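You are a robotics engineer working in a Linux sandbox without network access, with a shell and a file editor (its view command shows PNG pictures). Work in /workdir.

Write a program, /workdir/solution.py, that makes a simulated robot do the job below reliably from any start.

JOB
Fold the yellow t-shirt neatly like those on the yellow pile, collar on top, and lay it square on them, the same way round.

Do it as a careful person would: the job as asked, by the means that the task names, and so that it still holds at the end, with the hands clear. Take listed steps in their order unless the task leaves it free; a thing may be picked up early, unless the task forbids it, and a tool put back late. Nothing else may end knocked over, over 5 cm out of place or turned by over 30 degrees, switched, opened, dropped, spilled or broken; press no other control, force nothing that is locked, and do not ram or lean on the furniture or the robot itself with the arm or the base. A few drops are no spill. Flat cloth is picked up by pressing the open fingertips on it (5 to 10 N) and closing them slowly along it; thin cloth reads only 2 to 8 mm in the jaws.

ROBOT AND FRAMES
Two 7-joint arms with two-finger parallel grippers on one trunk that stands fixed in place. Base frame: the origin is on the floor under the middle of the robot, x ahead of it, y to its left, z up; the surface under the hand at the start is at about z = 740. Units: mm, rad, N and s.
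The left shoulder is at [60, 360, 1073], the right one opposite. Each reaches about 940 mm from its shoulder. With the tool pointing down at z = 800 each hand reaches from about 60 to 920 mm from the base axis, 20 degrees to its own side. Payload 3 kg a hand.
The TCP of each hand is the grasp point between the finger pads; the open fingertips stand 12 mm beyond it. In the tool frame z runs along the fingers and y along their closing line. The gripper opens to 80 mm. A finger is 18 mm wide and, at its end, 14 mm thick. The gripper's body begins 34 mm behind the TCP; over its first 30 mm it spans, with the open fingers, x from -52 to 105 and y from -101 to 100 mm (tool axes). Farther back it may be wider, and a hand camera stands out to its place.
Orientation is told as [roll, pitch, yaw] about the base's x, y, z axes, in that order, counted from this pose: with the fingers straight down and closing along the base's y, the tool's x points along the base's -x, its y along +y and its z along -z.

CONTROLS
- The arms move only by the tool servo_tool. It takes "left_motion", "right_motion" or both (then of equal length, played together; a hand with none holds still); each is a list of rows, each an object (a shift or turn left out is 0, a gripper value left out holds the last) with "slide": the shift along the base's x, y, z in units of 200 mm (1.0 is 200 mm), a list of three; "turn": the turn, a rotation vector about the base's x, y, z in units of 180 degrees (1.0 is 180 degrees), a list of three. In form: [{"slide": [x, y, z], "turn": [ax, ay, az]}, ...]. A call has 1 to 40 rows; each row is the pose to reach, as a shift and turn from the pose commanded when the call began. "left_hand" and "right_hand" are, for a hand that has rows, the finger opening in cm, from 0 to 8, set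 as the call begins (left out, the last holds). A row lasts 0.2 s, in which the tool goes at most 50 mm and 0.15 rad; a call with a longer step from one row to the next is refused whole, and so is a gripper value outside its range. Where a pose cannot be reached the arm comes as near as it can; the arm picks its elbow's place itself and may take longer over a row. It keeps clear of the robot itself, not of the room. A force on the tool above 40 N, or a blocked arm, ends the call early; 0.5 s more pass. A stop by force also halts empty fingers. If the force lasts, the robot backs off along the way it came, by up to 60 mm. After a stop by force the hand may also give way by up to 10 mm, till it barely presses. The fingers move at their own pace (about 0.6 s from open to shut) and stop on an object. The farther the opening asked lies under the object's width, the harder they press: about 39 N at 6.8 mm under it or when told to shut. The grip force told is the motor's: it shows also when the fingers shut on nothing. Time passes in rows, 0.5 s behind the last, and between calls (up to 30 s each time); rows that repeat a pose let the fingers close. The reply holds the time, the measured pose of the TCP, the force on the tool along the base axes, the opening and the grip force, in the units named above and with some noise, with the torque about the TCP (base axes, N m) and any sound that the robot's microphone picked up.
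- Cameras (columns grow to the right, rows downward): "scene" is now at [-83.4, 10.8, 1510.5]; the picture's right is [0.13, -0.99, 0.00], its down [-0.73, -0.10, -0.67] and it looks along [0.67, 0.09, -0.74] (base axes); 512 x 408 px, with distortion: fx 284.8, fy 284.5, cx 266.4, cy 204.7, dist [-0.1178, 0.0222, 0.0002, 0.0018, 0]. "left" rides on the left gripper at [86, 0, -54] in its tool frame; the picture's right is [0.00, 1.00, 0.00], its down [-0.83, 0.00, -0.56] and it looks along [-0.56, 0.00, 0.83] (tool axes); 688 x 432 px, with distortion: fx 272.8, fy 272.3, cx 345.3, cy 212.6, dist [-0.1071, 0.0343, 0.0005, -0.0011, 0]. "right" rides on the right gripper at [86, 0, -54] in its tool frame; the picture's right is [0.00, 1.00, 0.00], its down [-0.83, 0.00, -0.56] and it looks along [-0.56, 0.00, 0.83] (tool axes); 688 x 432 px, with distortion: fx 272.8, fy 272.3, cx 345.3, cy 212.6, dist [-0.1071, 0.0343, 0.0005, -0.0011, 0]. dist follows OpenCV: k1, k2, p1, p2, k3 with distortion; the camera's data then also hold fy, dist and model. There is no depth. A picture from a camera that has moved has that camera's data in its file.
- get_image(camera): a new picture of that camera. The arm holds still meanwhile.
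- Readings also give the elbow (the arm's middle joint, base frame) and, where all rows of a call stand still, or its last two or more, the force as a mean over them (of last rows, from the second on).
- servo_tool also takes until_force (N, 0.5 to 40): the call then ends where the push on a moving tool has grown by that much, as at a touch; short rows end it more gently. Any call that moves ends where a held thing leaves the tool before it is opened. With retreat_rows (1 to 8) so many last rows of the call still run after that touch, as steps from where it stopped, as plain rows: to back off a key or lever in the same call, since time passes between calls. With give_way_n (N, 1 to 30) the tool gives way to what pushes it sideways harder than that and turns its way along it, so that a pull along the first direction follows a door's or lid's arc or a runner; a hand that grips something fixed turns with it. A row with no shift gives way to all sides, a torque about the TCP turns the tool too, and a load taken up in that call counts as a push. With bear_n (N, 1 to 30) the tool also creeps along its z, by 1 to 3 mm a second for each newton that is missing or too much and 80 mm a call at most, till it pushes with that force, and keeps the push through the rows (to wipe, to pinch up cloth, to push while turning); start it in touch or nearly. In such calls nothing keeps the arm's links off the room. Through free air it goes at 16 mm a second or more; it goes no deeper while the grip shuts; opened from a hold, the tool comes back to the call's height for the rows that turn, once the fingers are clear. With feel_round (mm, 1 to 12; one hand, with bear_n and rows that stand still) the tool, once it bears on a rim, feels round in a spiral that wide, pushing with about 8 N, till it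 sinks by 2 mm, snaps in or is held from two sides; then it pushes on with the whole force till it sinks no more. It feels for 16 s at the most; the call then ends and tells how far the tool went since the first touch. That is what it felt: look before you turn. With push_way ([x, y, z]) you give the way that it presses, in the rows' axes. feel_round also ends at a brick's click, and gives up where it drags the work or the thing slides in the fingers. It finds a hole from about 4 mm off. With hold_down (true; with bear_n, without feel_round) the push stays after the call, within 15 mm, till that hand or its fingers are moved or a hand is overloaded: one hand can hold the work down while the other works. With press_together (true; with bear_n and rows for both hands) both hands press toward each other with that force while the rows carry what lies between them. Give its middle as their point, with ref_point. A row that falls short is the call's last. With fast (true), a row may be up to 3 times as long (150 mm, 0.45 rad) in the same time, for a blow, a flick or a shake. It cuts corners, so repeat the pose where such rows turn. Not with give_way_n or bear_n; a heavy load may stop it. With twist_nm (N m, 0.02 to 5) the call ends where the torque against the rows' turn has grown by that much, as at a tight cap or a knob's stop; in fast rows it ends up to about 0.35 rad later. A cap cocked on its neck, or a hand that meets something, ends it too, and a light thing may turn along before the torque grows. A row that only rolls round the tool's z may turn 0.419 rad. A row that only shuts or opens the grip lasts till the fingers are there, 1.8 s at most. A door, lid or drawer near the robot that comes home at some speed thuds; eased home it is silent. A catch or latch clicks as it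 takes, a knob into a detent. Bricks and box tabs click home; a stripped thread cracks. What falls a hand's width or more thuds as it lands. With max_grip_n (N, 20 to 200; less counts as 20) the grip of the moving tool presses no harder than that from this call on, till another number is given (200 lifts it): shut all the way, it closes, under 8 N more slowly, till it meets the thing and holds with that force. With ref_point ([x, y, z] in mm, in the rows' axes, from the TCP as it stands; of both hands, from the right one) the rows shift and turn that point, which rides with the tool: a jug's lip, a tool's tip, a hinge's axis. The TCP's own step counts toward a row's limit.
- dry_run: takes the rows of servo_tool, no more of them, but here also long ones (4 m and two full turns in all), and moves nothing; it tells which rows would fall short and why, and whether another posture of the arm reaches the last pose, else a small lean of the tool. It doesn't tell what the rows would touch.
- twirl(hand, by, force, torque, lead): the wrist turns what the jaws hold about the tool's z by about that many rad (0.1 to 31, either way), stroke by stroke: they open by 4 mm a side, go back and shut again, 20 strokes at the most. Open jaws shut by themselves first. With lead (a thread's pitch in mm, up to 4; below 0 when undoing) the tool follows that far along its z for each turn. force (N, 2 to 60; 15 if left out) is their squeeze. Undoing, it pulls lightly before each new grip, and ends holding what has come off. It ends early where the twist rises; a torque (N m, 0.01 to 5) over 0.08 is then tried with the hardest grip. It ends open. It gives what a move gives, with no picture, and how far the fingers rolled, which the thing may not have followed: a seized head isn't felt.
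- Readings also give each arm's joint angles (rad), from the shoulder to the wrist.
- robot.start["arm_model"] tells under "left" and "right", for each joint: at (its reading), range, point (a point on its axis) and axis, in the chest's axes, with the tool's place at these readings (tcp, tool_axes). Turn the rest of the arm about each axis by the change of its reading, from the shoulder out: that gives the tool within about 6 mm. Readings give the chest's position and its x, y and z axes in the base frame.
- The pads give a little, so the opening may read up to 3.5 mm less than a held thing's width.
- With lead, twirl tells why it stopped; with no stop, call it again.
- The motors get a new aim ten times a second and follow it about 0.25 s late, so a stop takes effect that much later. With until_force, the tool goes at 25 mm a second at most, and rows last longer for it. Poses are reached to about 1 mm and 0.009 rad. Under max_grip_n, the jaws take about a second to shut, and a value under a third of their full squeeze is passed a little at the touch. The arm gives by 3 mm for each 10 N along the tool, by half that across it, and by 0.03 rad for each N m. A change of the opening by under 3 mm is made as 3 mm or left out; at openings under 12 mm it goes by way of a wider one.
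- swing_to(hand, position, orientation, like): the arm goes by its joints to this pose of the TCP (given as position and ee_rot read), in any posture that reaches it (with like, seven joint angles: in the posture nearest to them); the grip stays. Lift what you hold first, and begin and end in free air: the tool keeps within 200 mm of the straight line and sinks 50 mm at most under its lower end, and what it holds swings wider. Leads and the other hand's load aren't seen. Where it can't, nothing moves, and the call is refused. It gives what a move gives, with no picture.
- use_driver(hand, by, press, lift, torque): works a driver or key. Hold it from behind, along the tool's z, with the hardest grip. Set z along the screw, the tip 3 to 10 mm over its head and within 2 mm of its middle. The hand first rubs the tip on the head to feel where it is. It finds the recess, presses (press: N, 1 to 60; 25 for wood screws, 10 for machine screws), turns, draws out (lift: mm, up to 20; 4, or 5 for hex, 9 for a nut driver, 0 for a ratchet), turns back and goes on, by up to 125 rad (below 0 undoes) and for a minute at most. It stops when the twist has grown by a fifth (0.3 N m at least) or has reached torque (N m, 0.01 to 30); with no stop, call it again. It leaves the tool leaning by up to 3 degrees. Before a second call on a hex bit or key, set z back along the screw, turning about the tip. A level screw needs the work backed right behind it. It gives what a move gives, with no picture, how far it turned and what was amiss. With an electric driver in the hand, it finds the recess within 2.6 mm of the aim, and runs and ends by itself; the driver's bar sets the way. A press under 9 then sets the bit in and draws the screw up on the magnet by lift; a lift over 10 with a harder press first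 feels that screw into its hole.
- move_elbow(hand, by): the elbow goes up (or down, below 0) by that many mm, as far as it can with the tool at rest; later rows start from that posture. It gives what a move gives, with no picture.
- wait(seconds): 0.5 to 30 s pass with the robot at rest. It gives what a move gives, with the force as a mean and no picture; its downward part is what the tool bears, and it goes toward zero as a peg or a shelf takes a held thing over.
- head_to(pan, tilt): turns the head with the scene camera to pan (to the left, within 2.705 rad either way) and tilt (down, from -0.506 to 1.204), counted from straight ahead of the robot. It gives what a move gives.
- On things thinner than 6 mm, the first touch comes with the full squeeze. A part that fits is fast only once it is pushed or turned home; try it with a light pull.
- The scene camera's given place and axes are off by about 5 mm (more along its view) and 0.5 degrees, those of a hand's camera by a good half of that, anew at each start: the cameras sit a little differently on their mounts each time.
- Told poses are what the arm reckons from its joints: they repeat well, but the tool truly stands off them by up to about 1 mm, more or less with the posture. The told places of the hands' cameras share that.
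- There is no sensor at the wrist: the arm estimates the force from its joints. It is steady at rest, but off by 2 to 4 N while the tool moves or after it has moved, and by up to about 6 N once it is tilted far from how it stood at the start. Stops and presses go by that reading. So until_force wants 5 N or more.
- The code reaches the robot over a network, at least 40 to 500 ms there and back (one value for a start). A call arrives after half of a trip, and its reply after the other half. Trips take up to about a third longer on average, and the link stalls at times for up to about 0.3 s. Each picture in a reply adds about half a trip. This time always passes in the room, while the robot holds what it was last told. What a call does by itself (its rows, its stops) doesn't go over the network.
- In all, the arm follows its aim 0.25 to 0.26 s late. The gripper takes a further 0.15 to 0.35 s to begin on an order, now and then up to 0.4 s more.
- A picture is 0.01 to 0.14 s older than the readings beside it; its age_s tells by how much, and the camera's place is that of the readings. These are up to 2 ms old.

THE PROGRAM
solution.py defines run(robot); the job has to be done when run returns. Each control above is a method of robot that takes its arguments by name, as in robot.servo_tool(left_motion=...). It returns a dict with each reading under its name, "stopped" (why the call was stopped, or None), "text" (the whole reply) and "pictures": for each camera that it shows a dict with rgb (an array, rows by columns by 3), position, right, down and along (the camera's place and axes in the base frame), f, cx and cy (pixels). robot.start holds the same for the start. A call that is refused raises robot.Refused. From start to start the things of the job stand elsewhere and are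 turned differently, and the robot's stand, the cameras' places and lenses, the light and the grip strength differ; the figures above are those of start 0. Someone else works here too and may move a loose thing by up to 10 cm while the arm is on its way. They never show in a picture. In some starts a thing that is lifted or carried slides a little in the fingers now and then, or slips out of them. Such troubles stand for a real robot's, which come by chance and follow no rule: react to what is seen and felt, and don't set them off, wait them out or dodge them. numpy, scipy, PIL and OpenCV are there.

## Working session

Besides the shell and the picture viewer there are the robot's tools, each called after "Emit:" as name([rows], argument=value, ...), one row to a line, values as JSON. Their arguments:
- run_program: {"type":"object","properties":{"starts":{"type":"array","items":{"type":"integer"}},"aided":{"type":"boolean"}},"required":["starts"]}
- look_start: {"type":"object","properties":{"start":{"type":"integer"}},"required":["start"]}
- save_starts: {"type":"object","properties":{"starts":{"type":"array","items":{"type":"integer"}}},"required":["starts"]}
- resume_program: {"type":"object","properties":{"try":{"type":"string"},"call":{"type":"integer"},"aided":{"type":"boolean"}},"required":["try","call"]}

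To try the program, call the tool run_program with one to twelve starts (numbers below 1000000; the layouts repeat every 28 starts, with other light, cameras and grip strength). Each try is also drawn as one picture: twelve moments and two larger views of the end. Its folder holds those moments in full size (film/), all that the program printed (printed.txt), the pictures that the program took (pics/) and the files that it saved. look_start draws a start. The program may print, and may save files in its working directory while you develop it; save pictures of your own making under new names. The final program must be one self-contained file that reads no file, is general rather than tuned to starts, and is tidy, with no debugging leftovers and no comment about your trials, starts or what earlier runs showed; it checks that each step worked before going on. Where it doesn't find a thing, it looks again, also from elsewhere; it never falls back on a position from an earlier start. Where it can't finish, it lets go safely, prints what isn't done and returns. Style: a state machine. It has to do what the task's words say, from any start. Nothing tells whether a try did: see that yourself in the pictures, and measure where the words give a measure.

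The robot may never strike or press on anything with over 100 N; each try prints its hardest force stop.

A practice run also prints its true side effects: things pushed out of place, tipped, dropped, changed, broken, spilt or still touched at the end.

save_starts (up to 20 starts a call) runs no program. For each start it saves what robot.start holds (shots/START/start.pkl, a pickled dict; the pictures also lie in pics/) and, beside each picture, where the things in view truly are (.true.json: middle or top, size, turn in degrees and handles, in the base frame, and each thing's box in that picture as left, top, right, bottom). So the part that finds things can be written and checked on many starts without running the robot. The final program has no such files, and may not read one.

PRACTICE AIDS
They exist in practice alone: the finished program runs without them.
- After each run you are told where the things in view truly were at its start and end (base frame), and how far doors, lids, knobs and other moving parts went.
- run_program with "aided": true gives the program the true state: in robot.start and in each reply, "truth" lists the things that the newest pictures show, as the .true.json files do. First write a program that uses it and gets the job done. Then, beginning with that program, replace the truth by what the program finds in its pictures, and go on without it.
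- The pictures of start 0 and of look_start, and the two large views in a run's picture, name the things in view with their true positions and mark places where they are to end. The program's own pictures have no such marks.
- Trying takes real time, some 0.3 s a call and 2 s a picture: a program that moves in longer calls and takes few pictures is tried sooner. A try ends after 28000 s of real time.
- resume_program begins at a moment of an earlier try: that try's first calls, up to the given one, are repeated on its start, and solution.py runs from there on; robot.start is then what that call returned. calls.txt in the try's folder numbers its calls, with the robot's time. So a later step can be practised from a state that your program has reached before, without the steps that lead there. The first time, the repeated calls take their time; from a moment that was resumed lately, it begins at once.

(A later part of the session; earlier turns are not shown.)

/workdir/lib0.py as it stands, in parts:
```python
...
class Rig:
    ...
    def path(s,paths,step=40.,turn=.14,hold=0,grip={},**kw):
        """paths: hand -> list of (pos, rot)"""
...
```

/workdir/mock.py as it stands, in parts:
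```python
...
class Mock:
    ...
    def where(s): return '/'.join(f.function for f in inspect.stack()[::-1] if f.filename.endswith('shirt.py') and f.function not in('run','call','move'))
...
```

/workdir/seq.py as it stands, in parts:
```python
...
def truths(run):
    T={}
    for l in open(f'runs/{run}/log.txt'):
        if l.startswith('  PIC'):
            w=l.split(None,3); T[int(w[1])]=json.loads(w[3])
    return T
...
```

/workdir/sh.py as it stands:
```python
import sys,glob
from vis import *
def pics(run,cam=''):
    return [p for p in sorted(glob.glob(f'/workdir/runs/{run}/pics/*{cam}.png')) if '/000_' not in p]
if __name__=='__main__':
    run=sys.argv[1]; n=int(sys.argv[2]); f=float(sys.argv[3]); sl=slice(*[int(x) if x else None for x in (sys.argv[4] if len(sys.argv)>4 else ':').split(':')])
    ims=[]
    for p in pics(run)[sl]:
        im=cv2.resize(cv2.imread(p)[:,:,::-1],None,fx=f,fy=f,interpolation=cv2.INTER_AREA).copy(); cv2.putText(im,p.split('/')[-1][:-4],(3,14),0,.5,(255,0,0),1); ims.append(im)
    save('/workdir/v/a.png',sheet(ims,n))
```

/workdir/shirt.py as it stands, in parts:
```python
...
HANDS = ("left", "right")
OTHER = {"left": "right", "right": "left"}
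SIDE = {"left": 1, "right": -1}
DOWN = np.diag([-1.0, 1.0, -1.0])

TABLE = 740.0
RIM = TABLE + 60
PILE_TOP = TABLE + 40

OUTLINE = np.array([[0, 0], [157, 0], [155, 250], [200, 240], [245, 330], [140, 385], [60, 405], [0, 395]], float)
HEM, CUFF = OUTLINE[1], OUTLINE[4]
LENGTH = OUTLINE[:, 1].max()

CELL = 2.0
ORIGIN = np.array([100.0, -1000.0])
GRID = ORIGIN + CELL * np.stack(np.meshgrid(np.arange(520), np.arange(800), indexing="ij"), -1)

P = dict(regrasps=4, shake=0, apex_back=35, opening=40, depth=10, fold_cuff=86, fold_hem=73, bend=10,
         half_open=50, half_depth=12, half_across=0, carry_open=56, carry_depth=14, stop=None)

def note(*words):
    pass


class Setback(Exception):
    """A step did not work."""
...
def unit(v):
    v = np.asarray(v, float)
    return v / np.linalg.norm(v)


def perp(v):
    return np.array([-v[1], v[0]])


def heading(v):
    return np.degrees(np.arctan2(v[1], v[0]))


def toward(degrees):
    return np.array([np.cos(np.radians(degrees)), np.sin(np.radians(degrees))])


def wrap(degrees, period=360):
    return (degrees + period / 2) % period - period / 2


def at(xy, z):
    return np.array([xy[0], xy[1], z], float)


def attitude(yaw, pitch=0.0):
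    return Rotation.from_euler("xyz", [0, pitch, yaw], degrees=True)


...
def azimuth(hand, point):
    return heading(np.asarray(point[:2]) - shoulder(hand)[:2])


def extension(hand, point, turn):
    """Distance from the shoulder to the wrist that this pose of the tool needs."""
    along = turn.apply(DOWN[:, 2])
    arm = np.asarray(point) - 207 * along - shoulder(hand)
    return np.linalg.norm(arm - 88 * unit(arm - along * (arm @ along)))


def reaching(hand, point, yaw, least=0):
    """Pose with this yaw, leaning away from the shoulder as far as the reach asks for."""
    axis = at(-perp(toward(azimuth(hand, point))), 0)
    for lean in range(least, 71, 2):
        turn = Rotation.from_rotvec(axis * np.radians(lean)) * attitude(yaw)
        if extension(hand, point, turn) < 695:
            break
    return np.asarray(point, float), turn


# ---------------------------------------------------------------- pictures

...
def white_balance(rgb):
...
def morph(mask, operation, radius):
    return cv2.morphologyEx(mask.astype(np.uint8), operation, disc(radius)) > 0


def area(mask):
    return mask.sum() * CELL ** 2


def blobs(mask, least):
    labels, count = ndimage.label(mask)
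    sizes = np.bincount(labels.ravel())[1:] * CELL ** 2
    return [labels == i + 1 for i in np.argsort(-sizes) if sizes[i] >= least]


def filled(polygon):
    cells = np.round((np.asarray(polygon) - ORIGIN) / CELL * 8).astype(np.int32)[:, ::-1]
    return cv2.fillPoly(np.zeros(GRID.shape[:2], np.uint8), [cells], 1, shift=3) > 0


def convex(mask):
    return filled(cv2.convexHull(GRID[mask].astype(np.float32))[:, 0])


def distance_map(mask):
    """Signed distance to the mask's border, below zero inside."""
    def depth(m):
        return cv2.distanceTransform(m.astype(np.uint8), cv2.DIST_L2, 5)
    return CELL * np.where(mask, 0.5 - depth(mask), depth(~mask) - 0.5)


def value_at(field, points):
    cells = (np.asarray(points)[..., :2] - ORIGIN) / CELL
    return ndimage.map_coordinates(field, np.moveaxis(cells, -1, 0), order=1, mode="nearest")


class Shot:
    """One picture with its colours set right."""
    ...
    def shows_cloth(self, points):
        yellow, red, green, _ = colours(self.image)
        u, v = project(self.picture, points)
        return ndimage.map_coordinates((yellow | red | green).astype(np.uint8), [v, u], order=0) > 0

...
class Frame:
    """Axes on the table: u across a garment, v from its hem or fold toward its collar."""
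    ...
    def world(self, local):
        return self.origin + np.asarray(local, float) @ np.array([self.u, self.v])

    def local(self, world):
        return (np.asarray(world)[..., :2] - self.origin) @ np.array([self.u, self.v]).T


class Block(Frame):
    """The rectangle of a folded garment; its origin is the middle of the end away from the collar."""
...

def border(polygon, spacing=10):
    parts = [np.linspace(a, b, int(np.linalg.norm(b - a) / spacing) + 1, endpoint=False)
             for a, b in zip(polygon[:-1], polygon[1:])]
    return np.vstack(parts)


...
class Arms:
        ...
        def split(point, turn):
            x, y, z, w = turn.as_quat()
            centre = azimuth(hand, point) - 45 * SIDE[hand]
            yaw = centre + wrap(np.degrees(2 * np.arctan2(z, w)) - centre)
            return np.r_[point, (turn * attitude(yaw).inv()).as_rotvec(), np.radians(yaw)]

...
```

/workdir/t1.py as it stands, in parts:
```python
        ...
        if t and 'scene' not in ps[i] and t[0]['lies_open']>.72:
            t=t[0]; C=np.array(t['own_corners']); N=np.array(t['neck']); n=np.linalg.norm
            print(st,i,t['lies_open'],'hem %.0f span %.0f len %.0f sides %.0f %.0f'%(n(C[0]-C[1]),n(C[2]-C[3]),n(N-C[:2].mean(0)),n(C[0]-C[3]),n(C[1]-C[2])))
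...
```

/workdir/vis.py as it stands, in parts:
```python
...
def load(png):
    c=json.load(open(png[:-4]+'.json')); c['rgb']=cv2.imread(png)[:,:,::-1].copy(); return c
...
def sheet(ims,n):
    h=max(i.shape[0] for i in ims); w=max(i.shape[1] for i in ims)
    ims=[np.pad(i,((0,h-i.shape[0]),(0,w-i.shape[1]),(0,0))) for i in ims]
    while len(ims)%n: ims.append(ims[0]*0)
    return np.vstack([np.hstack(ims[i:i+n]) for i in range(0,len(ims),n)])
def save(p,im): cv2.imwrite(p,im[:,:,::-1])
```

View /workdir/v/a.png

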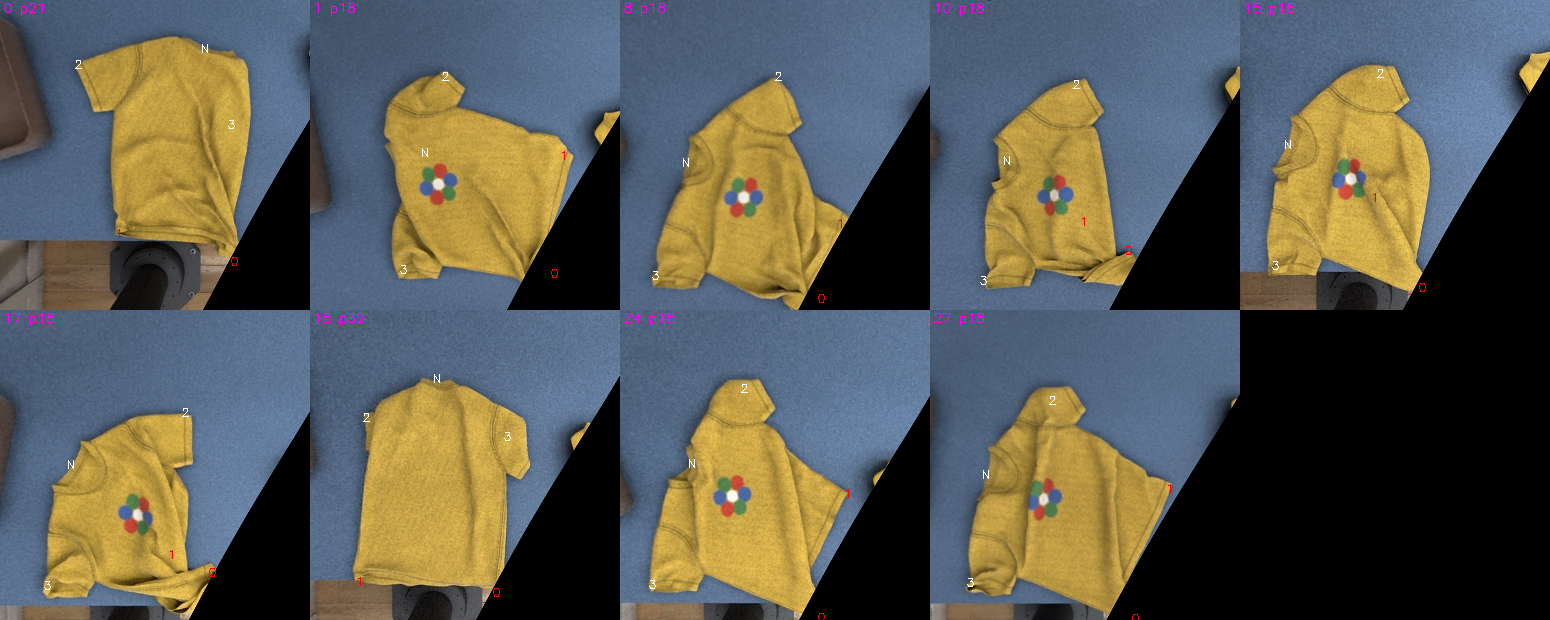

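```bash
cd /workdir; cat > fit_dev.py <<'E'
import numpy as np, cv2, pickle, glob, json
import shirt as S
from seq import truths
from sh import pics
from vis import load, sheet, save
from scipy import ndimage
def case(run,i,cam=None):
    ps=pics(run); p=load(ps[i]); name=ps[i].split('_')[-1][:-4]
    g=S.white_balance(load(f'runs/{run}/pics/000_{name}.png')['rgb'])
    plan=S.Shot(p,g,name!='scene').plan(746)
    t=[x for x in truths(run).get(i,[]) if x['name']=='yellow t-shirt'][0]
    m=min(S.blobs(plan.cloth,6000),key=lambda m:np.linalg.norm(S.GRID[m].mean(0)-t['centre'][:2]))
    return plan,m,t
if __name__=='__main__':
    out=[]
    for st,idx in [(0,[21,23,25,27]),(1,[18,20,22,24]),(8,[18]),(10,[18]),(15,[18,20,22,24]),(17,[18]),(18,[32,34,36]),(24,[18,20,22,24]),(27,[18,20,22,24])]:
        for i in idx:
            run=f'008_start{st}'
            if 'scene' in pics(run)[i]: i-=1
            plan,m,t=case(run,i); out.append((f'{st}p{i}',plan.image,plan.seen,plan.red&m,m,t)); print(st,i,S.area(m),t['lies_open'])
    pickle.dump(out,open('v/cases8.pkl','wb'))
E
python3 fit_dev.py | tr '\n' ';'
```

```text
0 21 108068.0 0.74;0 23 96544.0 0.7;0 25 104980.0 0.77;0 27 98424.0 0.71;1 18 107976.0 0.75;1 20 128492.0 0.89;1 22 134384.0 0.95;1 24 114528.0 0.79;8 18 104116.0 0.74;10 18 83700.0 0.59;15 18 106940.0 0.72;15 20 87724.0 0.63;15 22 107696.0 0.75;15 24 89340.0 0.67;17 18 91184.0 0.63;18 32 113904.0 0.8;18 34 95300.0 0.73;18 36 99692.0 0.73;24 18 108548.0 0.76;24 20 114996.0 0.84;24 22 123472.0 0.91;24 24 112668.0 0.81;27 18 113828.0 0.8;27 20 109764.0 0.79;27 22 114128.0 0.83;27 24 110932.0 0.78;
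```

```bash
cd /workdir; cat > fit2.py <<'E'
import numpy as np, cv2, pickle, sys,time
import shirt as S
from shirt import *
from vis import sheet, save
OUT=np.array([[0,0],[155,0],[152,245],[192,228],[240,318],[138,378],[52,410],[0,400]],float)
FULL=np.vstack([OUT,OUT[::-1]*[-1,1]])
def template(step=8.0):
    ax=np.arange(-44,45)*step
    u,v=np.meshgrid(ax,ax+220,indexing='ij')
    d=-np.array([cv2.pointPolygonTest(FULL.astype(np.float32),p,True) for p in zip(u.ravel(),v.ravel())]).reshape(u.shape)
    top=v>318-0.0*np.abs(u)
    edge=-d/18*np.exp(-0.5*(d/18)**2)*np.where(top,3,1)
    body=np.clip(-d/20,-1,1)*np.where(top,1,0.4)*np.where((d<0)&(np.abs(u)>155),.5,1)
    return (edge+body).astype(np.float32),np.exp(-(u**2+(v-245)**2)/(2*40**2)).astype(np.float32)
T,FL=template()
def gfit(mask,red,prior=None):
    small=cv2.resize(mask.astype(np.float32),None,fx=.25,fy=.25,interpolation=cv2.INTER_AREA)
    small=np.pad(small,44); res=[]
    flower=GRID[red].mean(0) if area(red)>300 else None
    for a in range(-180,180,5):
        M=cv2.getRotationMatrix2D((44,44),a-90,1)
        sc=cv2.matchTemplate(small,cv2.warpAffine(T,M,T.shape),cv2.TM_CCORR)
        if flower is not None:
            c=GRID[::4,::4]+3+25*toward(a); sc=sc+200*np.exp(-((c-flower)**2).sum(-1)/(2*35**2))
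        i,j=np.unravel_index(sc.argmax(),sc.shape)
        res.append((sc[i,j],a,GRID[4*i,4*j]+3-220*toward(a)))
    return res
def draw(im,F,t,name,extra=[]):
    im=np.clip(im*255/max(np.percentile(im,95),.3)*.8,0,255).astype(np.uint8).copy()
    px=lambda P:np.round((np.array(P)[...,:2]-ORIGIN)/CELL).astype(np.int32)[...,::-1]
    cv2.polylines(im,[px(F.world(FULL))],True,(255,255,255),1)
    for p in extra: cv2.circle(im,tuple(px(p).tolist()),4,(255,0,255),-1)
    for k,q in enumerate(t['own_corners']+[t['neck']]): cv2.circle(im,tuple(px(q).tolist()),3,[(255,0,0),(255,0,0),(0,255,0),(0,255,0),(0,0,0)][k],-1)
    c=px(F.world([0,210])); im=np.pad(im,((150,150),(150,150),(0,0)))[c[1]+10:c[1]+290,c[0]+10:c[0]+290][::-1,::-1].copy()
    cv2.putText(im,name,(3,12),0,.45,(255,0,255),1); return cv2.resize(im,None,fx=.8,fy=.8,interpolation=cv2.INTER_AREA)
if __name__=='__main__':
    ims=[]
    for name,im,seen,red,m,t in pickle.load(open('v/cases8.pkl','rb')):
        t0=time.time(); res=gfit(m,red); sc,a,o=max(res,key=lambda r:r[0]); s2=max(r[0] for r in res if abs(wrap(r[1]-a))>40)
        oc=np.array(t['own_corners'])[:,:2]; ta=heading((oc[2]+oc[3])/2+np.array(t['neck'][:2])-oc[0]-oc[1])
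        st=max(r[0] for r in res if abs(wrap(r[1]-ta))<30)
        print(name,'err %.0f score %.0f second %.0f true %.0f'%(wrap(a-ta),sc,s2,st),end=' | ')
        ims.append(draw(im,Frame(o,a),t,name))
    save('v/a.png',sheet(ims,7))
E
python3 fit2.py
```

```text
0p21 err -4 score 1216 second 1046 true 1216 | 0p23 err -20 score 1117 second 1004 true 1117 | 0p25 err -3 score 1363 second 1100 true 1363 | 0p27 err -18 score 1154 second 982 true 1154 | 1p18 err 6 score 1194 second 1117 true 1194 | 1p20 err 1 score 1416 second 1143 true 1416 | 1p22 err -3 score 1420 second 1138 true 1420 | 1p24 err 6 score 1310 second 1158 true 1310 | 8p18 err 5 score 1337 second 1191 true 1337 | 10p18 err 16 score 1213 second 1018 true 1213 | 15p18 err 18 score 1387 second 1300 true 1387 | 15p20 err -174 score 998 second 961 true 945 | 15p22 err -4 score 1213 second 1066 true 1213 | 15p24 err -92 score 1018 second 1007 true 929 | 17p18 err 9 score 1286 second 1065 true 1286 | 18p32 err -2 score 1263 second 1174 true 1263 | 18p34 err -19 score 1049 second 1031 true 1049 | 18p36 err -5 score 1328 second 1132 true 1328 | 24p18 err 5 score 1274 second 1170 true 1274 | 24p20 err 3 score 1301 second 1096 true 1301 | 24p22 err -1 score 1389 second 1106 true 1389 | 24p24 err -0 score 1346 second 1121 true 1346 | 27p18 err -0 score 1393 second 1148 true 1393 | 27p20 err 4 score 1234 second 1082 true 1234 | 27p22 err -6 score 1278 second 1140 true 1278 | 27p24 err 0 score 1297 second 1197 true 1297 | 
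```

View /workdir/v/a.png

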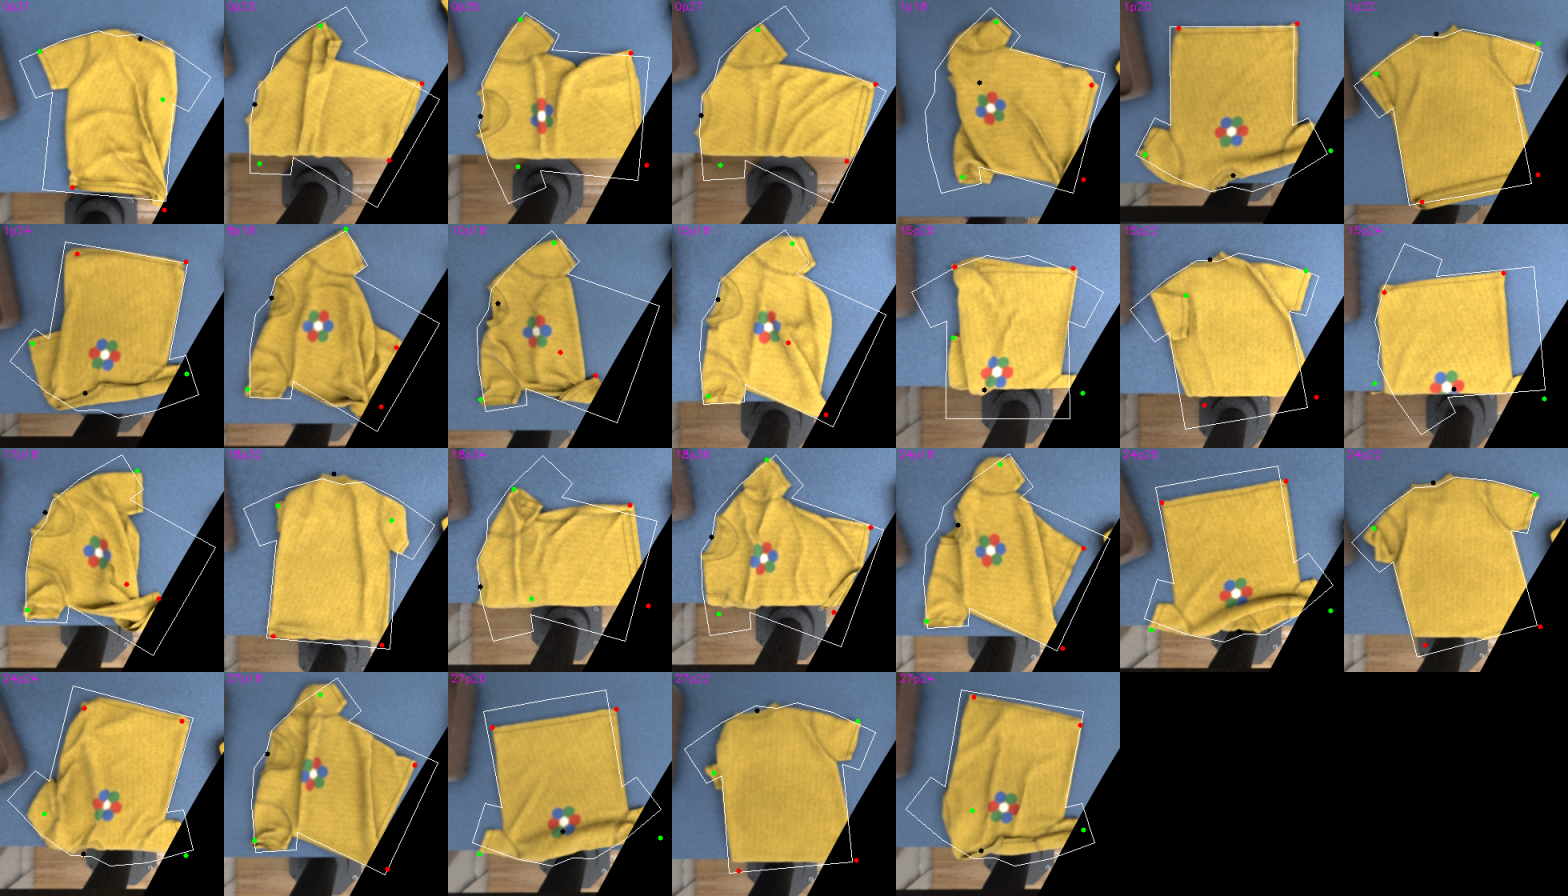

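```bash
cd /workdir; python3 - <<'E'
from seq import *
import cv2
a=cv2.imread(pics('008_start0')[2]); b=cv2.imread(pics('008_start0')[21]); c=cv2.imread(pics('008_start0')[1])
cv2.imwrite('v/a.png',np.hstack([cv2.resize(a[40:280,200:480],None,fx=2,fy=2),cv2.resize(c[40:280,200:480],None,fx=2,fy=2),cv2.resize(cv2.imread(pics('008_start0')[16])[100:340,130:410],None,fx=2,fy=2)]))
E
```

```text
(no output)
```

View /workdir/v/a.png

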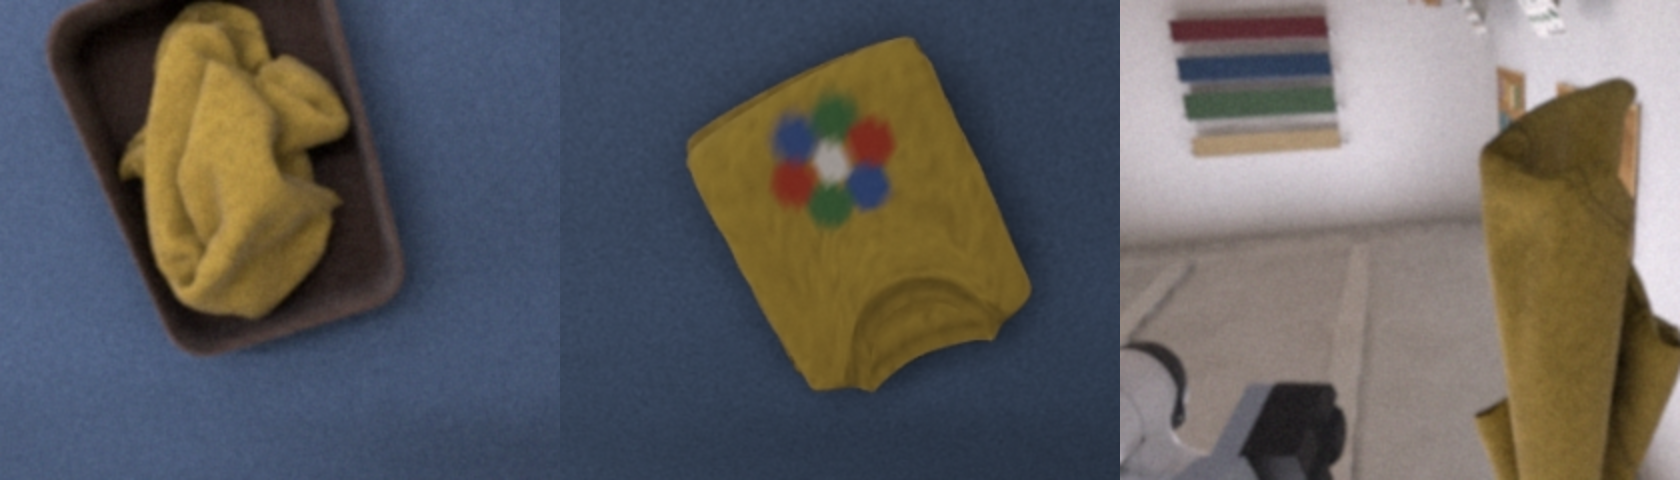

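```bash
cd /workdir; python3 - <<'E'
src=open('v/shirt_008.py').read()
head=src[:src.index('def border(polygon')]
head=head.replace('''OUTLINE = np.array([[0, 0], [157, 0], [155, 250], [200, 240], [245, 330], [140, 385], [60, 405], [0, 395]], float)
HEM, CUFF = OUTLINE[1], OUTLINE[4]
LENGTH = OUTLINE[:, 1].max()
''','''# Half of the flat shirt: u across it, v from the hem to the collar.
HALF = np.array([[0, 0], [155, 0], [152, 245], [192, 228], [240, 318], [138, 378], [52, 410], [0, 400]], float)
OUTLINE = np.vstack([HALF, HALF[::-1] * [-1, 1]])
HEM, CUFF, PRINT = HALF[1], HALF[4], np.array([0.0, 245.0])
LENGTH = HALF[:, 1].max()
''')
a=head.index('P = dict('); b=head.index('def note')
head=head[:a]+'''P = dict(plan="B", U=165, tow=10, opening=38, fold_cuff=86, fold_hem=70, bend=10, fold_along="v", swivel=22,
         half_open=50, half_across=0, half_short=30, carry_open=56, carry_depth=14, carry_roll=0, stop=None, limit=380)


'''+head[b:]
a=head.index('def reaching'); b=head.index('# ---------------------------------------------------------------- pictures')
head=head[:a]+'''def easy_yaw(hand, point):
    """The yaw in the middle of the wrist's range."""
    return azimuth(hand, point) - 45 * SIDE[hand]


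def usable(hand, point, yaw):
    """The same direction, counted from the middle of the wrist's range."""
    return easy_yaw(hand, point) + wrap(yaw - easy_yaw(hand, point))


def reaching(hand, point, yaw, least=0):
    """Pose with about this yaw, leaning away from the shoulder as far as the reach asks for."""
    yaw = easy_yaw(hand, point) + np.clip(yaw - easy_yaw(hand, point), -WRIST, WRIST)
    axis = at(-perp(toward(azimuth(hand, point))), 0)
    for lean in np.arange(least, 72, 2):
        turn = Rotation.from_rotvec(axis * np.radians(lean)) * attitude(yaw)
        if extension(hand, point, turn) < 695:
            break
    return np.asarray(point, float), turn


'''+head[b:]
head=head.replace('''DOWN = np.diag([-1.0, 1.0, -1.0])
''','''DOWN = np.diag([-1.0, 1.0, -1.0])
WRIST = 154
''')
open('v/head.py','w').write(head)
E
cat > v/tail.py <<'E'
def border(polygon, spacing=10):
    parts = [np.linspace(a, b, int(np.linalg.norm(b - a) / spacing) + 1, endpoint=False)
             for a, b in zip(polygon[:-1], polygon[1:])]
    return np.vstack(parts)


def search_outline(mask, red, expected):
    """Score and frame of the shirt's outline where it suits the mask best; the shoulder line counts most."""
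    cell, size, middle = 4 * CELL, 44, 220
    steps = cell * np.arange(-size, size + 1)
    u, v = np.meshgrid(steps, steps + middle, indexing="ij")
    outline = OUTLINE.astype(np.float32)
    depth = np.reshape([cv2.pointPolygonTest(outline, p, True) for p in zip(u.ravel(), v.ravel())], u.shape)
    top, sleeve = v > CUFF[1], (depth > 0) & (np.abs(u) > HEM[0])
    edge = depth / 18 * np.exp(-0.5 * (depth / 18) ** 2) * np.where(top, 3, 1)
    face = np.clip(depth / 20, -1, 1) * np.where(top, 1, 0.4) * np.where(sleeve, 0.5, 1)
    pattern = (edge + face).astype(np.float32)
    coarse = np.pad(cv2.resize(mask.astype(np.float32), None, fx=0.25, fy=0.25, interpolation=cv2.INTER_AREA), size)
    centres = GRID[::4, ::4] + 1.5 * CELL
    found = []
    for angle in range(-180, 180, 5):
        turned = cv2.warpAffine(pattern, cv2.getRotationMatrix2D((size, size), angle - 90, 1), pattern.shape)
        score = cv2.matchTemplate(coarse, turned, cv2.TM_CCORR)
        if area(red) > 300:
            off = centres + (PRINT[1] - middle) * toward(angle) - GRID[red].mean(0)
            score += 200 * (np.exp(-(off ** 2).sum(-1) / 2500) - 1)
        score += 120 * any(abs(wrap(angle - likely)) < 35 for likely in expected)
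        best = np.unravel_index(score.argmax(), score.shape)
        found.append((score[best], Frame(centres[best] - middle * toward(angle), angle)))
    return max(found, key=lambda fit: fit[0])


class Spread(Frame):
    """The shirt's outline fitted closely to a mask; `folded` is a side that is already folded in."""

    def __init__(self, mask, guess, folded=0):
        field = distance_map(mask)
        rim = border(OUTLINE)
        rim = rim[rim[:, 0] * folded < 55]
        weight = np.where(np.abs(rim[:, 0]) > HEM[0] + 2, 0.3, 1.0)

        def misfit(shift):
            return weight * value_at(field, Frame(guess.origin + shift[:2], guess.angle + shift[2]).world(rim))

        shift = least_squares(lambda s: misfit(s - 100), [100, 100, 100], loss="cauchy", f_scale=6,
                              diff_step=5e-3, max_nfev=30).x - 100
        super().__init__(guess.origin + shift[:2], guess.angle + shift[2])
        self.mask = mask
        self.points = self.local(GRID[mask])
        self.inner = self.local(GRID[field < -11])
        u = self.local(GRID)[..., 0]
        model, counts = filled(self.world(OUTLINE)), (u * folded < 55) & ((np.abs(u) < HEM[0]) | mask)
        self.overlap = (model & mask & counts).sum() / ((model | mask) & counts).sum()
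        error = value_at(field, self.world(rim))
        self.top_gap = error[(rim[:, 1] > 370)].max()

    def corner(self, direction, points=None):
        points = self.inner if points is None else points
        reach = points @ unit(direction)
        return points[reach > reach.max() - 2].mean(0)

    def hem(self, side):
        return self.corner([side, -1])

    def shoulder(self, side, width):
        return self.corner([0.6 * side, 0.8], self.inner[np.abs(self.inner[:, 0]) < width])

    def __repr__(self):
        return "Spread(%.0f,%.0f a%.1f ov%.2f top%.0f hem %s %s cuff %s %s area %.0f)" % (
            *self.origin, self.angle, self.overlap, self.top_gap, self.hem(-1).round(), self.hem(1).round(),
            self.corner([-.85, .5]).round(), self.corner([.85, .5]).round(), area(self.mask) / 1000)


# ---------------------------------------------------------------- the arms

def split_yaw(hand, point, turn):
    """The turn about the vertical in degrees, and the lean that remains."""
    z, w = turn.as_quat()[2:]
    yaw = usable(hand, point, np.degrees(2 * np.arctan2(z, w)))
    return yaw, (turn * attitude(yaw).inv()).as_rotvec()


class Arms:
    """Moves in the base frame, and what the hands hold."""

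    def __init__(self, robot):
        self.robot, self.now = robot, robot.start
        self.holding = set()

    def position(self, hand):
        return np.array(self.now[hand + "_position"], float)

    def turn(self, hand):
        return Rotation.from_euler("xyz", self.now[hand + "_ee_rot"])

    def yaw(self, hand):
        return split_yaw(hand, self.position(hand), self.turn(hand))[0]

    def has_cloth(self, hand):
        return 0.8 < self.now[hand + "_finger_gap"] < 30

    def call(self, tool, **arguments):
        reply = getattr(self.robot, tool)(**arguments)
        if "left_position" in reply:
            self.now = reply
        return reply

    def swivel(self, hand):
        """How far the elbow has swung from its highest place: the angle, and the height that it lost."""
        along = self.turn(hand).apply(DOWN[:, 2])
        arm = self.position(hand) - 207 * along - shoulder(hand)
        arm = unit(arm - 88 * unit(arm - along * (arm @ along)))
        elbow = np.array(self.now[hand + "_elbow"]) - shoulder(hand)
        elbow -= arm * (elbow @ arm)
        up = unit([0, 0, 1] - arm * arm[2])
        return np.degrees(np.arccos(np.clip(unit(elbow) @ up, -1, 1))), np.linalg.norm(elbow) * up[2] - elbow[2]

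    def raise_elbows(self, hands):
        for hand in hands:
            angle, lost = self.swivel(hand)
            if angle > P["swivel"] and lost > 8:
                self.call("move_elbow", hand=hand, by=float(lost))

    def move(self, ways, step=48.0, grip=None, pause=0, rest=0, **options):
        """Take each hand along its list of poses; `pause` and `rest` are still rows before and after."""
        def numbers(hand, point, turn):
            yaw, lean = split_yaw(hand, point, turn)
            return np.r_[point, lean, np.radians(yaw)]

        def pose(state):
            return state[:3], Rotation.from_rotvec(state[3:6]) * attitude(np.degrees(state[6]))

        self.raise_elbows(h for h in ways if ways[h])
        last = {h: numbers(h, self.position(h), self.turn(h)) for h in ways}
        states = {h: [last[h]] * pause for h in ways}
        for poses in zip(*ways.values()):
            goals = {h: numbers(h, point, pose(last[h])[1] if turn is None else turn)
                     for h, (point, turn) in zip(ways, poses)}
            changes = np.array([goals[h] - last[h] for h in ways])
            count = max(np.linalg.norm(changes[:, :3], axis=1).max() / step,
                        np.linalg.norm(changes[:, 3:], axis=1).max() / 0.135)
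            for h in ways:
                states[h] += list(np.linspace(last[h], goals[h], int(count) + 2)[1:])
            last = goals
        for h in ways:
            states[h] += [last[h]] * rest
        for h, opening in (grip or {}).items():
            options[h + "_hand"] = opening / 10
            if opening > 0:
                self.holding.discard(h)
        for first in range(0, max(map(len, states.values())), 40):
            for h in ways:
                point, back = self.position(h), self.turn(h).inv()
                options[h + "_motion"] = [
                    {"slide": ((p - point) / 200).tolist(), "turn": ((q * back).as_rotvec() / np.pi).tolist()}
                    for p, q in map(pose, states[h][first:first + 40])]
            stopped = self.call("servo_tool", **options)["stopped"]
            lost = {h for h in self.holding if not self.has_cloth(h)}
            if lost:
                self.holding -= lost
                raise Setback("the cloth slipped out of the %s hand" % " and ".join(sorted(lost)))
            if stopped and "until_force" in options:
                return True
            if stopped:
                raise Setback("a move was stopped: %s" % stopped)
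            if "bear_n" not in options:
                ends = {h: states[h][first:first + 40][-1][:3] for h in ways}
                if any(np.linalg.norm(self.position(h) - ends[h]) > 40 for h in ways):
                    raise Setback("a hand fell short of its goal")
        return False

    def stay(self, hands, rows=1, **options):
        self.move({h: [] for h in hands}, rest=rows, **options)

    def close(self, hands, **options):
        """Shut these hands; tell whether each has cloth."""
        self.stay(hands, grip={h: 0 for h in hands}, **options)
        self.holding |= {h for h in hands if self.has_cloth(h)}
        return self.holding >= set(hands)


# ---------------------------------------------------------------- the job

Pinch = namedtuple("Pinch", "cost point yaw pitch end_yaw")


def sideways(hand, pitch=-75):
    return attitude(-75 * SIDE[hand], pitch)


def crowding(points):
    """The hand nearer to the robot, and how far it lies on its own side of the other arm."""
    near = min(HANDS, key=lambda h: points[h][0])
    far = OTHER[near]
    base = shoulder(far)[:2]
    return near, SIDE[near] * (points[near] - base) @ perp(unit(points[far] - base))


class Job:
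    def __init__(self, robot):
        self.arms = Arms(robot)
        self.gain = {name: white_balance(p["rgb"]) for name, p in robot.start["pictures"].items()}
        self.basket_home = None
        self.holds = []

    # ---- seeing

    def shot(self, camera):
        picture = self.arms.call("get_image", camera=camera)["pictures"][camera]
        return Shot(picture, self.gain[camera], camera != "scene")

    def viewpoint(self, hand, target, height, yaw=0):
        point = at(np.asarray(target) + toward(yaw) * (95 - 0.34 * height), TABLE + height - 68)
        turn = attitude(yaw, 10)
        while extension(hand, point, turn) > 700:
            point[:2] -= 5 * toward(azimuth(hand, point))
        return point, turn

    def look(self, hand, target, height=470, yaw=0):
        """Picture of a place on the table; an idle other hand goes out of the way."""
        ways, other = {hand: [self.viewpoint(hand, target, height, yaw)]}, OTHER[hand]
        if other not in self.arms.holding:
            ways[other] = [((450, 280 if other == "left" else -450, 1130), attitude(-30 * SIDE[other]))]
        self.arms.move(ways, grip={h: 80 for h in ways}, rest=1)
        return self.shot(hand)

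    def shirt_in(self, plan):
        found = blobs(plan.cloth & self.top & ~morph(self.pile.mask, cv2.MORPH_DILATE, 16), 6000)
        if not found:
            raise Setback("the shirt is not where it was put")
        return found[0]

    def measure_pile(self, shot, around):
        low, high = shot.plan(TABLE + 6), shot.plan(PILE_TOP - 2)
        found = blobs(low.cloth & high.cloth, 20000)
        mask = min(found, key=lambda m: np.linalg.norm(GRID[m].mean(0) - around))
        angle = heading(GRID[mask].mean(0) - GRID[mask & high.red].mean(0))
        return Block(mask, angle)

    def measure_basket(self, shot, around):
        plan = shot.plan(RIM)
        table = np.any(blobs(plan.table, 3000), 0) & self.top
        solid = morph(convex(table) & ~table & plan.seen, cv2.MORPH_OPEN, 25)
        mask = convex(min(blobs(solid, 20000), key=lambda m: np.linalg.norm(GRID[m].mean(0) - around)))
        middle, sides, angle = cv2.minAreaRect(GRID[mask].astype(np.float32))
        self.basket = Frame(middle, wrap(angle + 90 * (sides[1] > sides[0]), 180))
        self.basket_width = min(sides)
        self.to_basket = distance_map(mask)
        note("basket", np.round(middle), np.round(sides), "%.1f" % self.basket.angle)

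    # ---- handling

    def low_pose(self, hand, point, yaw):
        """Cost and pitch of a pose with the fingertips on the table, within reach and clear of the basket."""
        if abs(yaw - easy_yaw(hand, point)) > WRIST:
            return 1e3, 0
        body = np.array([[x, y, -34] for x in (-45, 35) for y in (-100, -50, 0, 50, 100)]
                        + [[105, y, -34] for y in (-25, 25)]) @ DOWN
        point = at(point, TABLE + 12)
        options = []
        for pitch in range(-18, 31, 4):
            turn = attitude(yaw, pitch)
            corners = point + turn.apply(body)
            overlap = np.minimum(RIM + 5 - corners[:, 2], 8 - value_at(self.to_basket, corners)).max()
            strain = extension(hand, point, turn) - 705
            options.append((0.8 * abs(pitch) + 5 * max(overlap, 0) + 8 * max(strain, 0), pitch))
        return min(options)

    def plan_pinch(self, hand, point, closing, fuss=1.0, end=None, turned=0):
        """The best pinch at a point, closing along about this heading; it is to go to `end`, turned so far."""
        options = []
        for yaw in usable(hand, point, closing - 90 + np.arange(0, 360, 15)):
            cost, pitch = self.low_pose(hand, point, yaw)
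            cost += fuss * abs(wrap(yaw + 90 - closing, 180))
            twist = 0
            if end is not None and cost < 1e3:
                extra, twist = min((0.8 * abs(t) + self.low_pose(hand, end, yaw + turned + t)[0], t)
                                   for t in (0, -15, 15, -30, 30, -60, 60))
                cost += extra
            options.append(Pinch(cost, point, yaw, pitch, yaw + turned + twist))
        return min(options, key=lambda pinch: pinch.cost)

    def pinch(self, pinches, opening, thickness=4):
        """Press the open fingertips on the cloth and close them."""
        arms, ways = self.arms, {}
        for hand, (cost, point, yaw, pitch, _) in pinches.items():
            note("pinch", hand, np.round(point), "cost %.0f yaw %.0f pitch %d end %.0f" % (cost, yaw, pitch, _))
            ways[hand] = [reaching(hand, at(point, TABLE + 170), yaw)]
            ways[hand] += [(at(point, TABLE + z), attitude(yaw, pitch)) for z in (90, 34 + thickness, 15 + thickness)]
        arms.move(ways, grip={h: opening for h in pinches})
        arms.stay(pinches, rows=4, bear_n=8)
        if not arms.close(pinches, bear_n=8):
            raise Setback("a pinch caught nothing")

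    def let_go(self, hands, opening=36):
        arms = self.arms
        ways = {h: [(arms.position(h) + [0, 0, 40], None), (arms.position(h) + [0, 0, 110], None)] for h in hands}
        arms.move(ways, grip={h: opening for h in hands}, pause=4)

    def pair(self):
        """Middle, heading and length of the line from the right hand to the left."""
        left, right = (self.arms.position(h) for h in HANDS)
        return (left + right) / 2, 90 + wrap(heading(left - right) - 90), np.linalg.norm((left - right)[:2])

    def carry(self, stages, **options):
        """Move both hands as a pair; a stage is middle, heading, length, both yaws and both least leans."""
        middle, line, span = self.pair()
        last = np.r_[middle, line, span, [self.arms.yaw(h) for h in HANDS], 0, 0]
        ways = {h: [] for h in HANDS}
        for stage in map(np.hstack, stages):
            for state in np.linspace(last, stage, int(abs(stage[3] - last[3]) / 22) + 2)[1:]:
                for i, h in enumerate(HANDS):
                    point = state[:3] + at(SIDE[h] * state[4] / 2 * toward(state[3]), 0)
                    ways[h].append(reaching(h, point, state[5 + i], state[7 + i]))
            last = stage
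        self.arms.move(ways, **options)

    def tighten(self, most):
        """Part the hands till the cloth between them is taut; gives the distance at which it hangs straight."""
        arms = self.arms
        _, line, span = self.pair()
        extra = at(toward(line), 0) * max(most - span, 10) / 2
        taut = arms.move({h: [(arms.position(h) + SIDE[h] * extra, None)] for h in HANDS}, step=5, until_force=6)
        note("span %.0f -> %.0f" % (span, self.pair()[2]))
        return self.pair()[2] - (18 if taut else 8)

    def lay_out(self, end, line, end_yaws, hang, most):
        """Lift the shirt by both hands, draw it taut and trail it onto the table till the hands are at `end`."""
        middle, first, span = self.pair()
        yaws = np.array([self.arms.yaw(h) for h in HANDS])
        end_yaws = np.array([end_yaws[h] for h in HANDS])
        across = line > 135
        drag = toward(90 if across else 180)
        held = min(line, 115)
        early = first + (held - first) / 4
        self.carry([(middle + [0, 0, 110], early, span - 6, yaws + early - first, (8, 8)),
                    ((610, -40, TABLE + hang + 80), held, span - 10, end_yaws + held - line, (20, 15))])
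        span = self.tighten(most)
        self.shot("scene")

        def stage(before, height, lean):
            return at(end - before * drag, TABLE + height), line, span, end_yaws, (lean if across else 8, 8)

        self.carry([stage(hang + P["tow"] + 15, hang + 65, 50)], rest=3)
        self.carry([stage(hang + P["tow"], hang, 50), stage(hang / 2 + P["tow"], hang / 2, 45),
                    stage(35 + P["tow"], 50, 25), stage(0, 27, 15)], step=35)
        self.let_go(HANDS)
        self.lies_around = end - LENGTH / 2 * drag
        return span

    def swing_over(self, hinges, ends, yaws):
        """Carry each hand in an arc over its hinge point to its end point."""
        arms, ways = self.arms, {}
        for hand, hinge in hinges.items():
            start, end, first = arms.position(hand), ends[hand], arms.yaw(hand)
            rise = 0.85 * np.linalg.norm(start[:2] - hinge)
            ways[hand] = []
            for t in np.linspace(0, 1, 11)[1:]:
                across = (1 - np.cos(np.pi * t)) / 2
                point = start + (end - start) * across
                point[2] = max(point[2], TABLE + 15 + rise * np.sin(np.pi * t))
                ways[hand].append(reaching(hand, point, first + (yaws[hand] - first) * across))
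        arms.move(ways, step=30, rest=1)

    def slide_basket(self, goal):
        """Take the basket by its right wall and slide it to this frame."""
        arms, hand = self.arms, "left"
        for _ in range(4):
            basket = self.basket
            if np.linalg.norm(basket.origin - goal.origin) < 18 and abs(wrap(basket.angle - goal.angle, 180)) < 8:
                return
            wall = [self.basket_width / 2 - 6, 0]

            def pose(frame, z):
                return at(frame.world(wall), z), attitude(frame.angle)

            arms.move({hand: [pose(basket, RIM + 70), pose(basket, RIM + 20), pose(basket, RIM - 16)]}, grip={hand: 56})
            arms.stay([hand], grip={hand: 0})
            note("basket wall", arms.now[hand + "_finger_gap"])
            if arms.now[hand + "_finger_gap"] > 1.5:
                arms.move({hand: [pose(basket, RIM - 14), pose(goal, RIM - 14), pose(goal, RIM - 16)]}, step=25)
            self.let_go([hand], 56)
            self.measure_basket(self.look(hand, goal.origin - [0, 60], 420), goal.origin)
        raise Setback("the basket would not slide")

    # ---- states

    def survey(self):
        arms = self.arms
        arms.move({"left": [self.viewpoint("left", (540, 180), 520)],
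                   "right": [self.viewpoint("right", (540, -330), 520)]}, rest=1)
        plan = self.shot("right").plan(TABLE)
        table = blobs(plan.table, 100000)[0]
        self.near = np.median([GRID[:, j, 0][table[:, j]].min() for j in np.flatnonzero(table.any(0))])
        self.top = (GRID[..., 0] > self.near + 3) & (GRID[..., 0] < self.near + 700)
        self.top &= GRID[..., 1] > GRID[table][:, 1].min()
        things = [GRID[m].mean(0) for m in blobs(plan.cloth & self.top, 8000)]
        heap, pile = max(things, key=lambda p: p[1]), min(things, key=lambda p: p[1])
        arms.move({"left": [self.viewpoint("left", heap, 450)],
                   "right": [self.viewpoint("right", pile, 400)]}, rest=1)
        self.pile = self.measure_pile(self.shot("right"), pile)
        shot = self.shot("left")
        table = blobs(shot.plan(TABLE).table & self.top, 50000)[0]
        self.left_edge = np.median([GRID[i, :, 1][table[i]].max() for i in np.flatnonzero(table.any(1))])
        self.top &= GRID[..., 1] < self.left_edge + 20
        self.measure_basket(shot, heap)
        self.heap = GRID[self.shirt_in(shot.plan(RIM + 15))].mean(0)
        self.axis = np.clip(self.near + 255, 570, 665)
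        note("near", self.near, "left", self.left_edge, self.pile, "heap", self.heap.round())
        return self.pick_up

    def pick_up(self):
        arms, hand = self.arms, "left"
        if value_at(self.to_basket, [self.heap])[0] < 0:
            arms.move({hand: [reaching(hand, at(self.heap, z), 0) for z in (RIM + 80, RIM + 8)]}, grip={hand: 80})
            if not arms.close([hand]):
                raise Setback("the grip in the basket caught nothing")
        else:
            hand = "right"
            self.pinch({hand: self.plan_pinch(hand, self.heap, 135, fuss=0.1)}, 60, thickness=16)
        arms.move({hand: [reaching(hand, at(self.heap, 1150), -45 * (hand == "right") * SIDE[hand], least=10)]})
        self.regrasps = []
        return self.shake_out

    def lowest_point(self, holder):
        """Let the free hand face the hanging shirt's lower end and find it with two cameras."""
        arms, hand = self.arms, OTHER[holder]
        top = arms.position(holder)
        scene = self.shot("scene")
        sheet = np.array([[top[0], top[1] + dy, z] for dy in range(-120, 121, 5) for z in range(900, int(top[2]), 5)])
        sheet = sheet[scene.shows_cloth(sheet)]
        if len(sheet) < 100:
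            raise Setback("nothing hangs from the hand")
        low = np.sort(sheet[:, 2])[3]
        ahead = sideways(hand).apply(DOWN[:, 2])
        arms.move({hand: [(at(top, low) - 250 * ahead, sideways(hand))]}, grip={hand: 80})
        steps = np.arange(-150, 150, 5.0)
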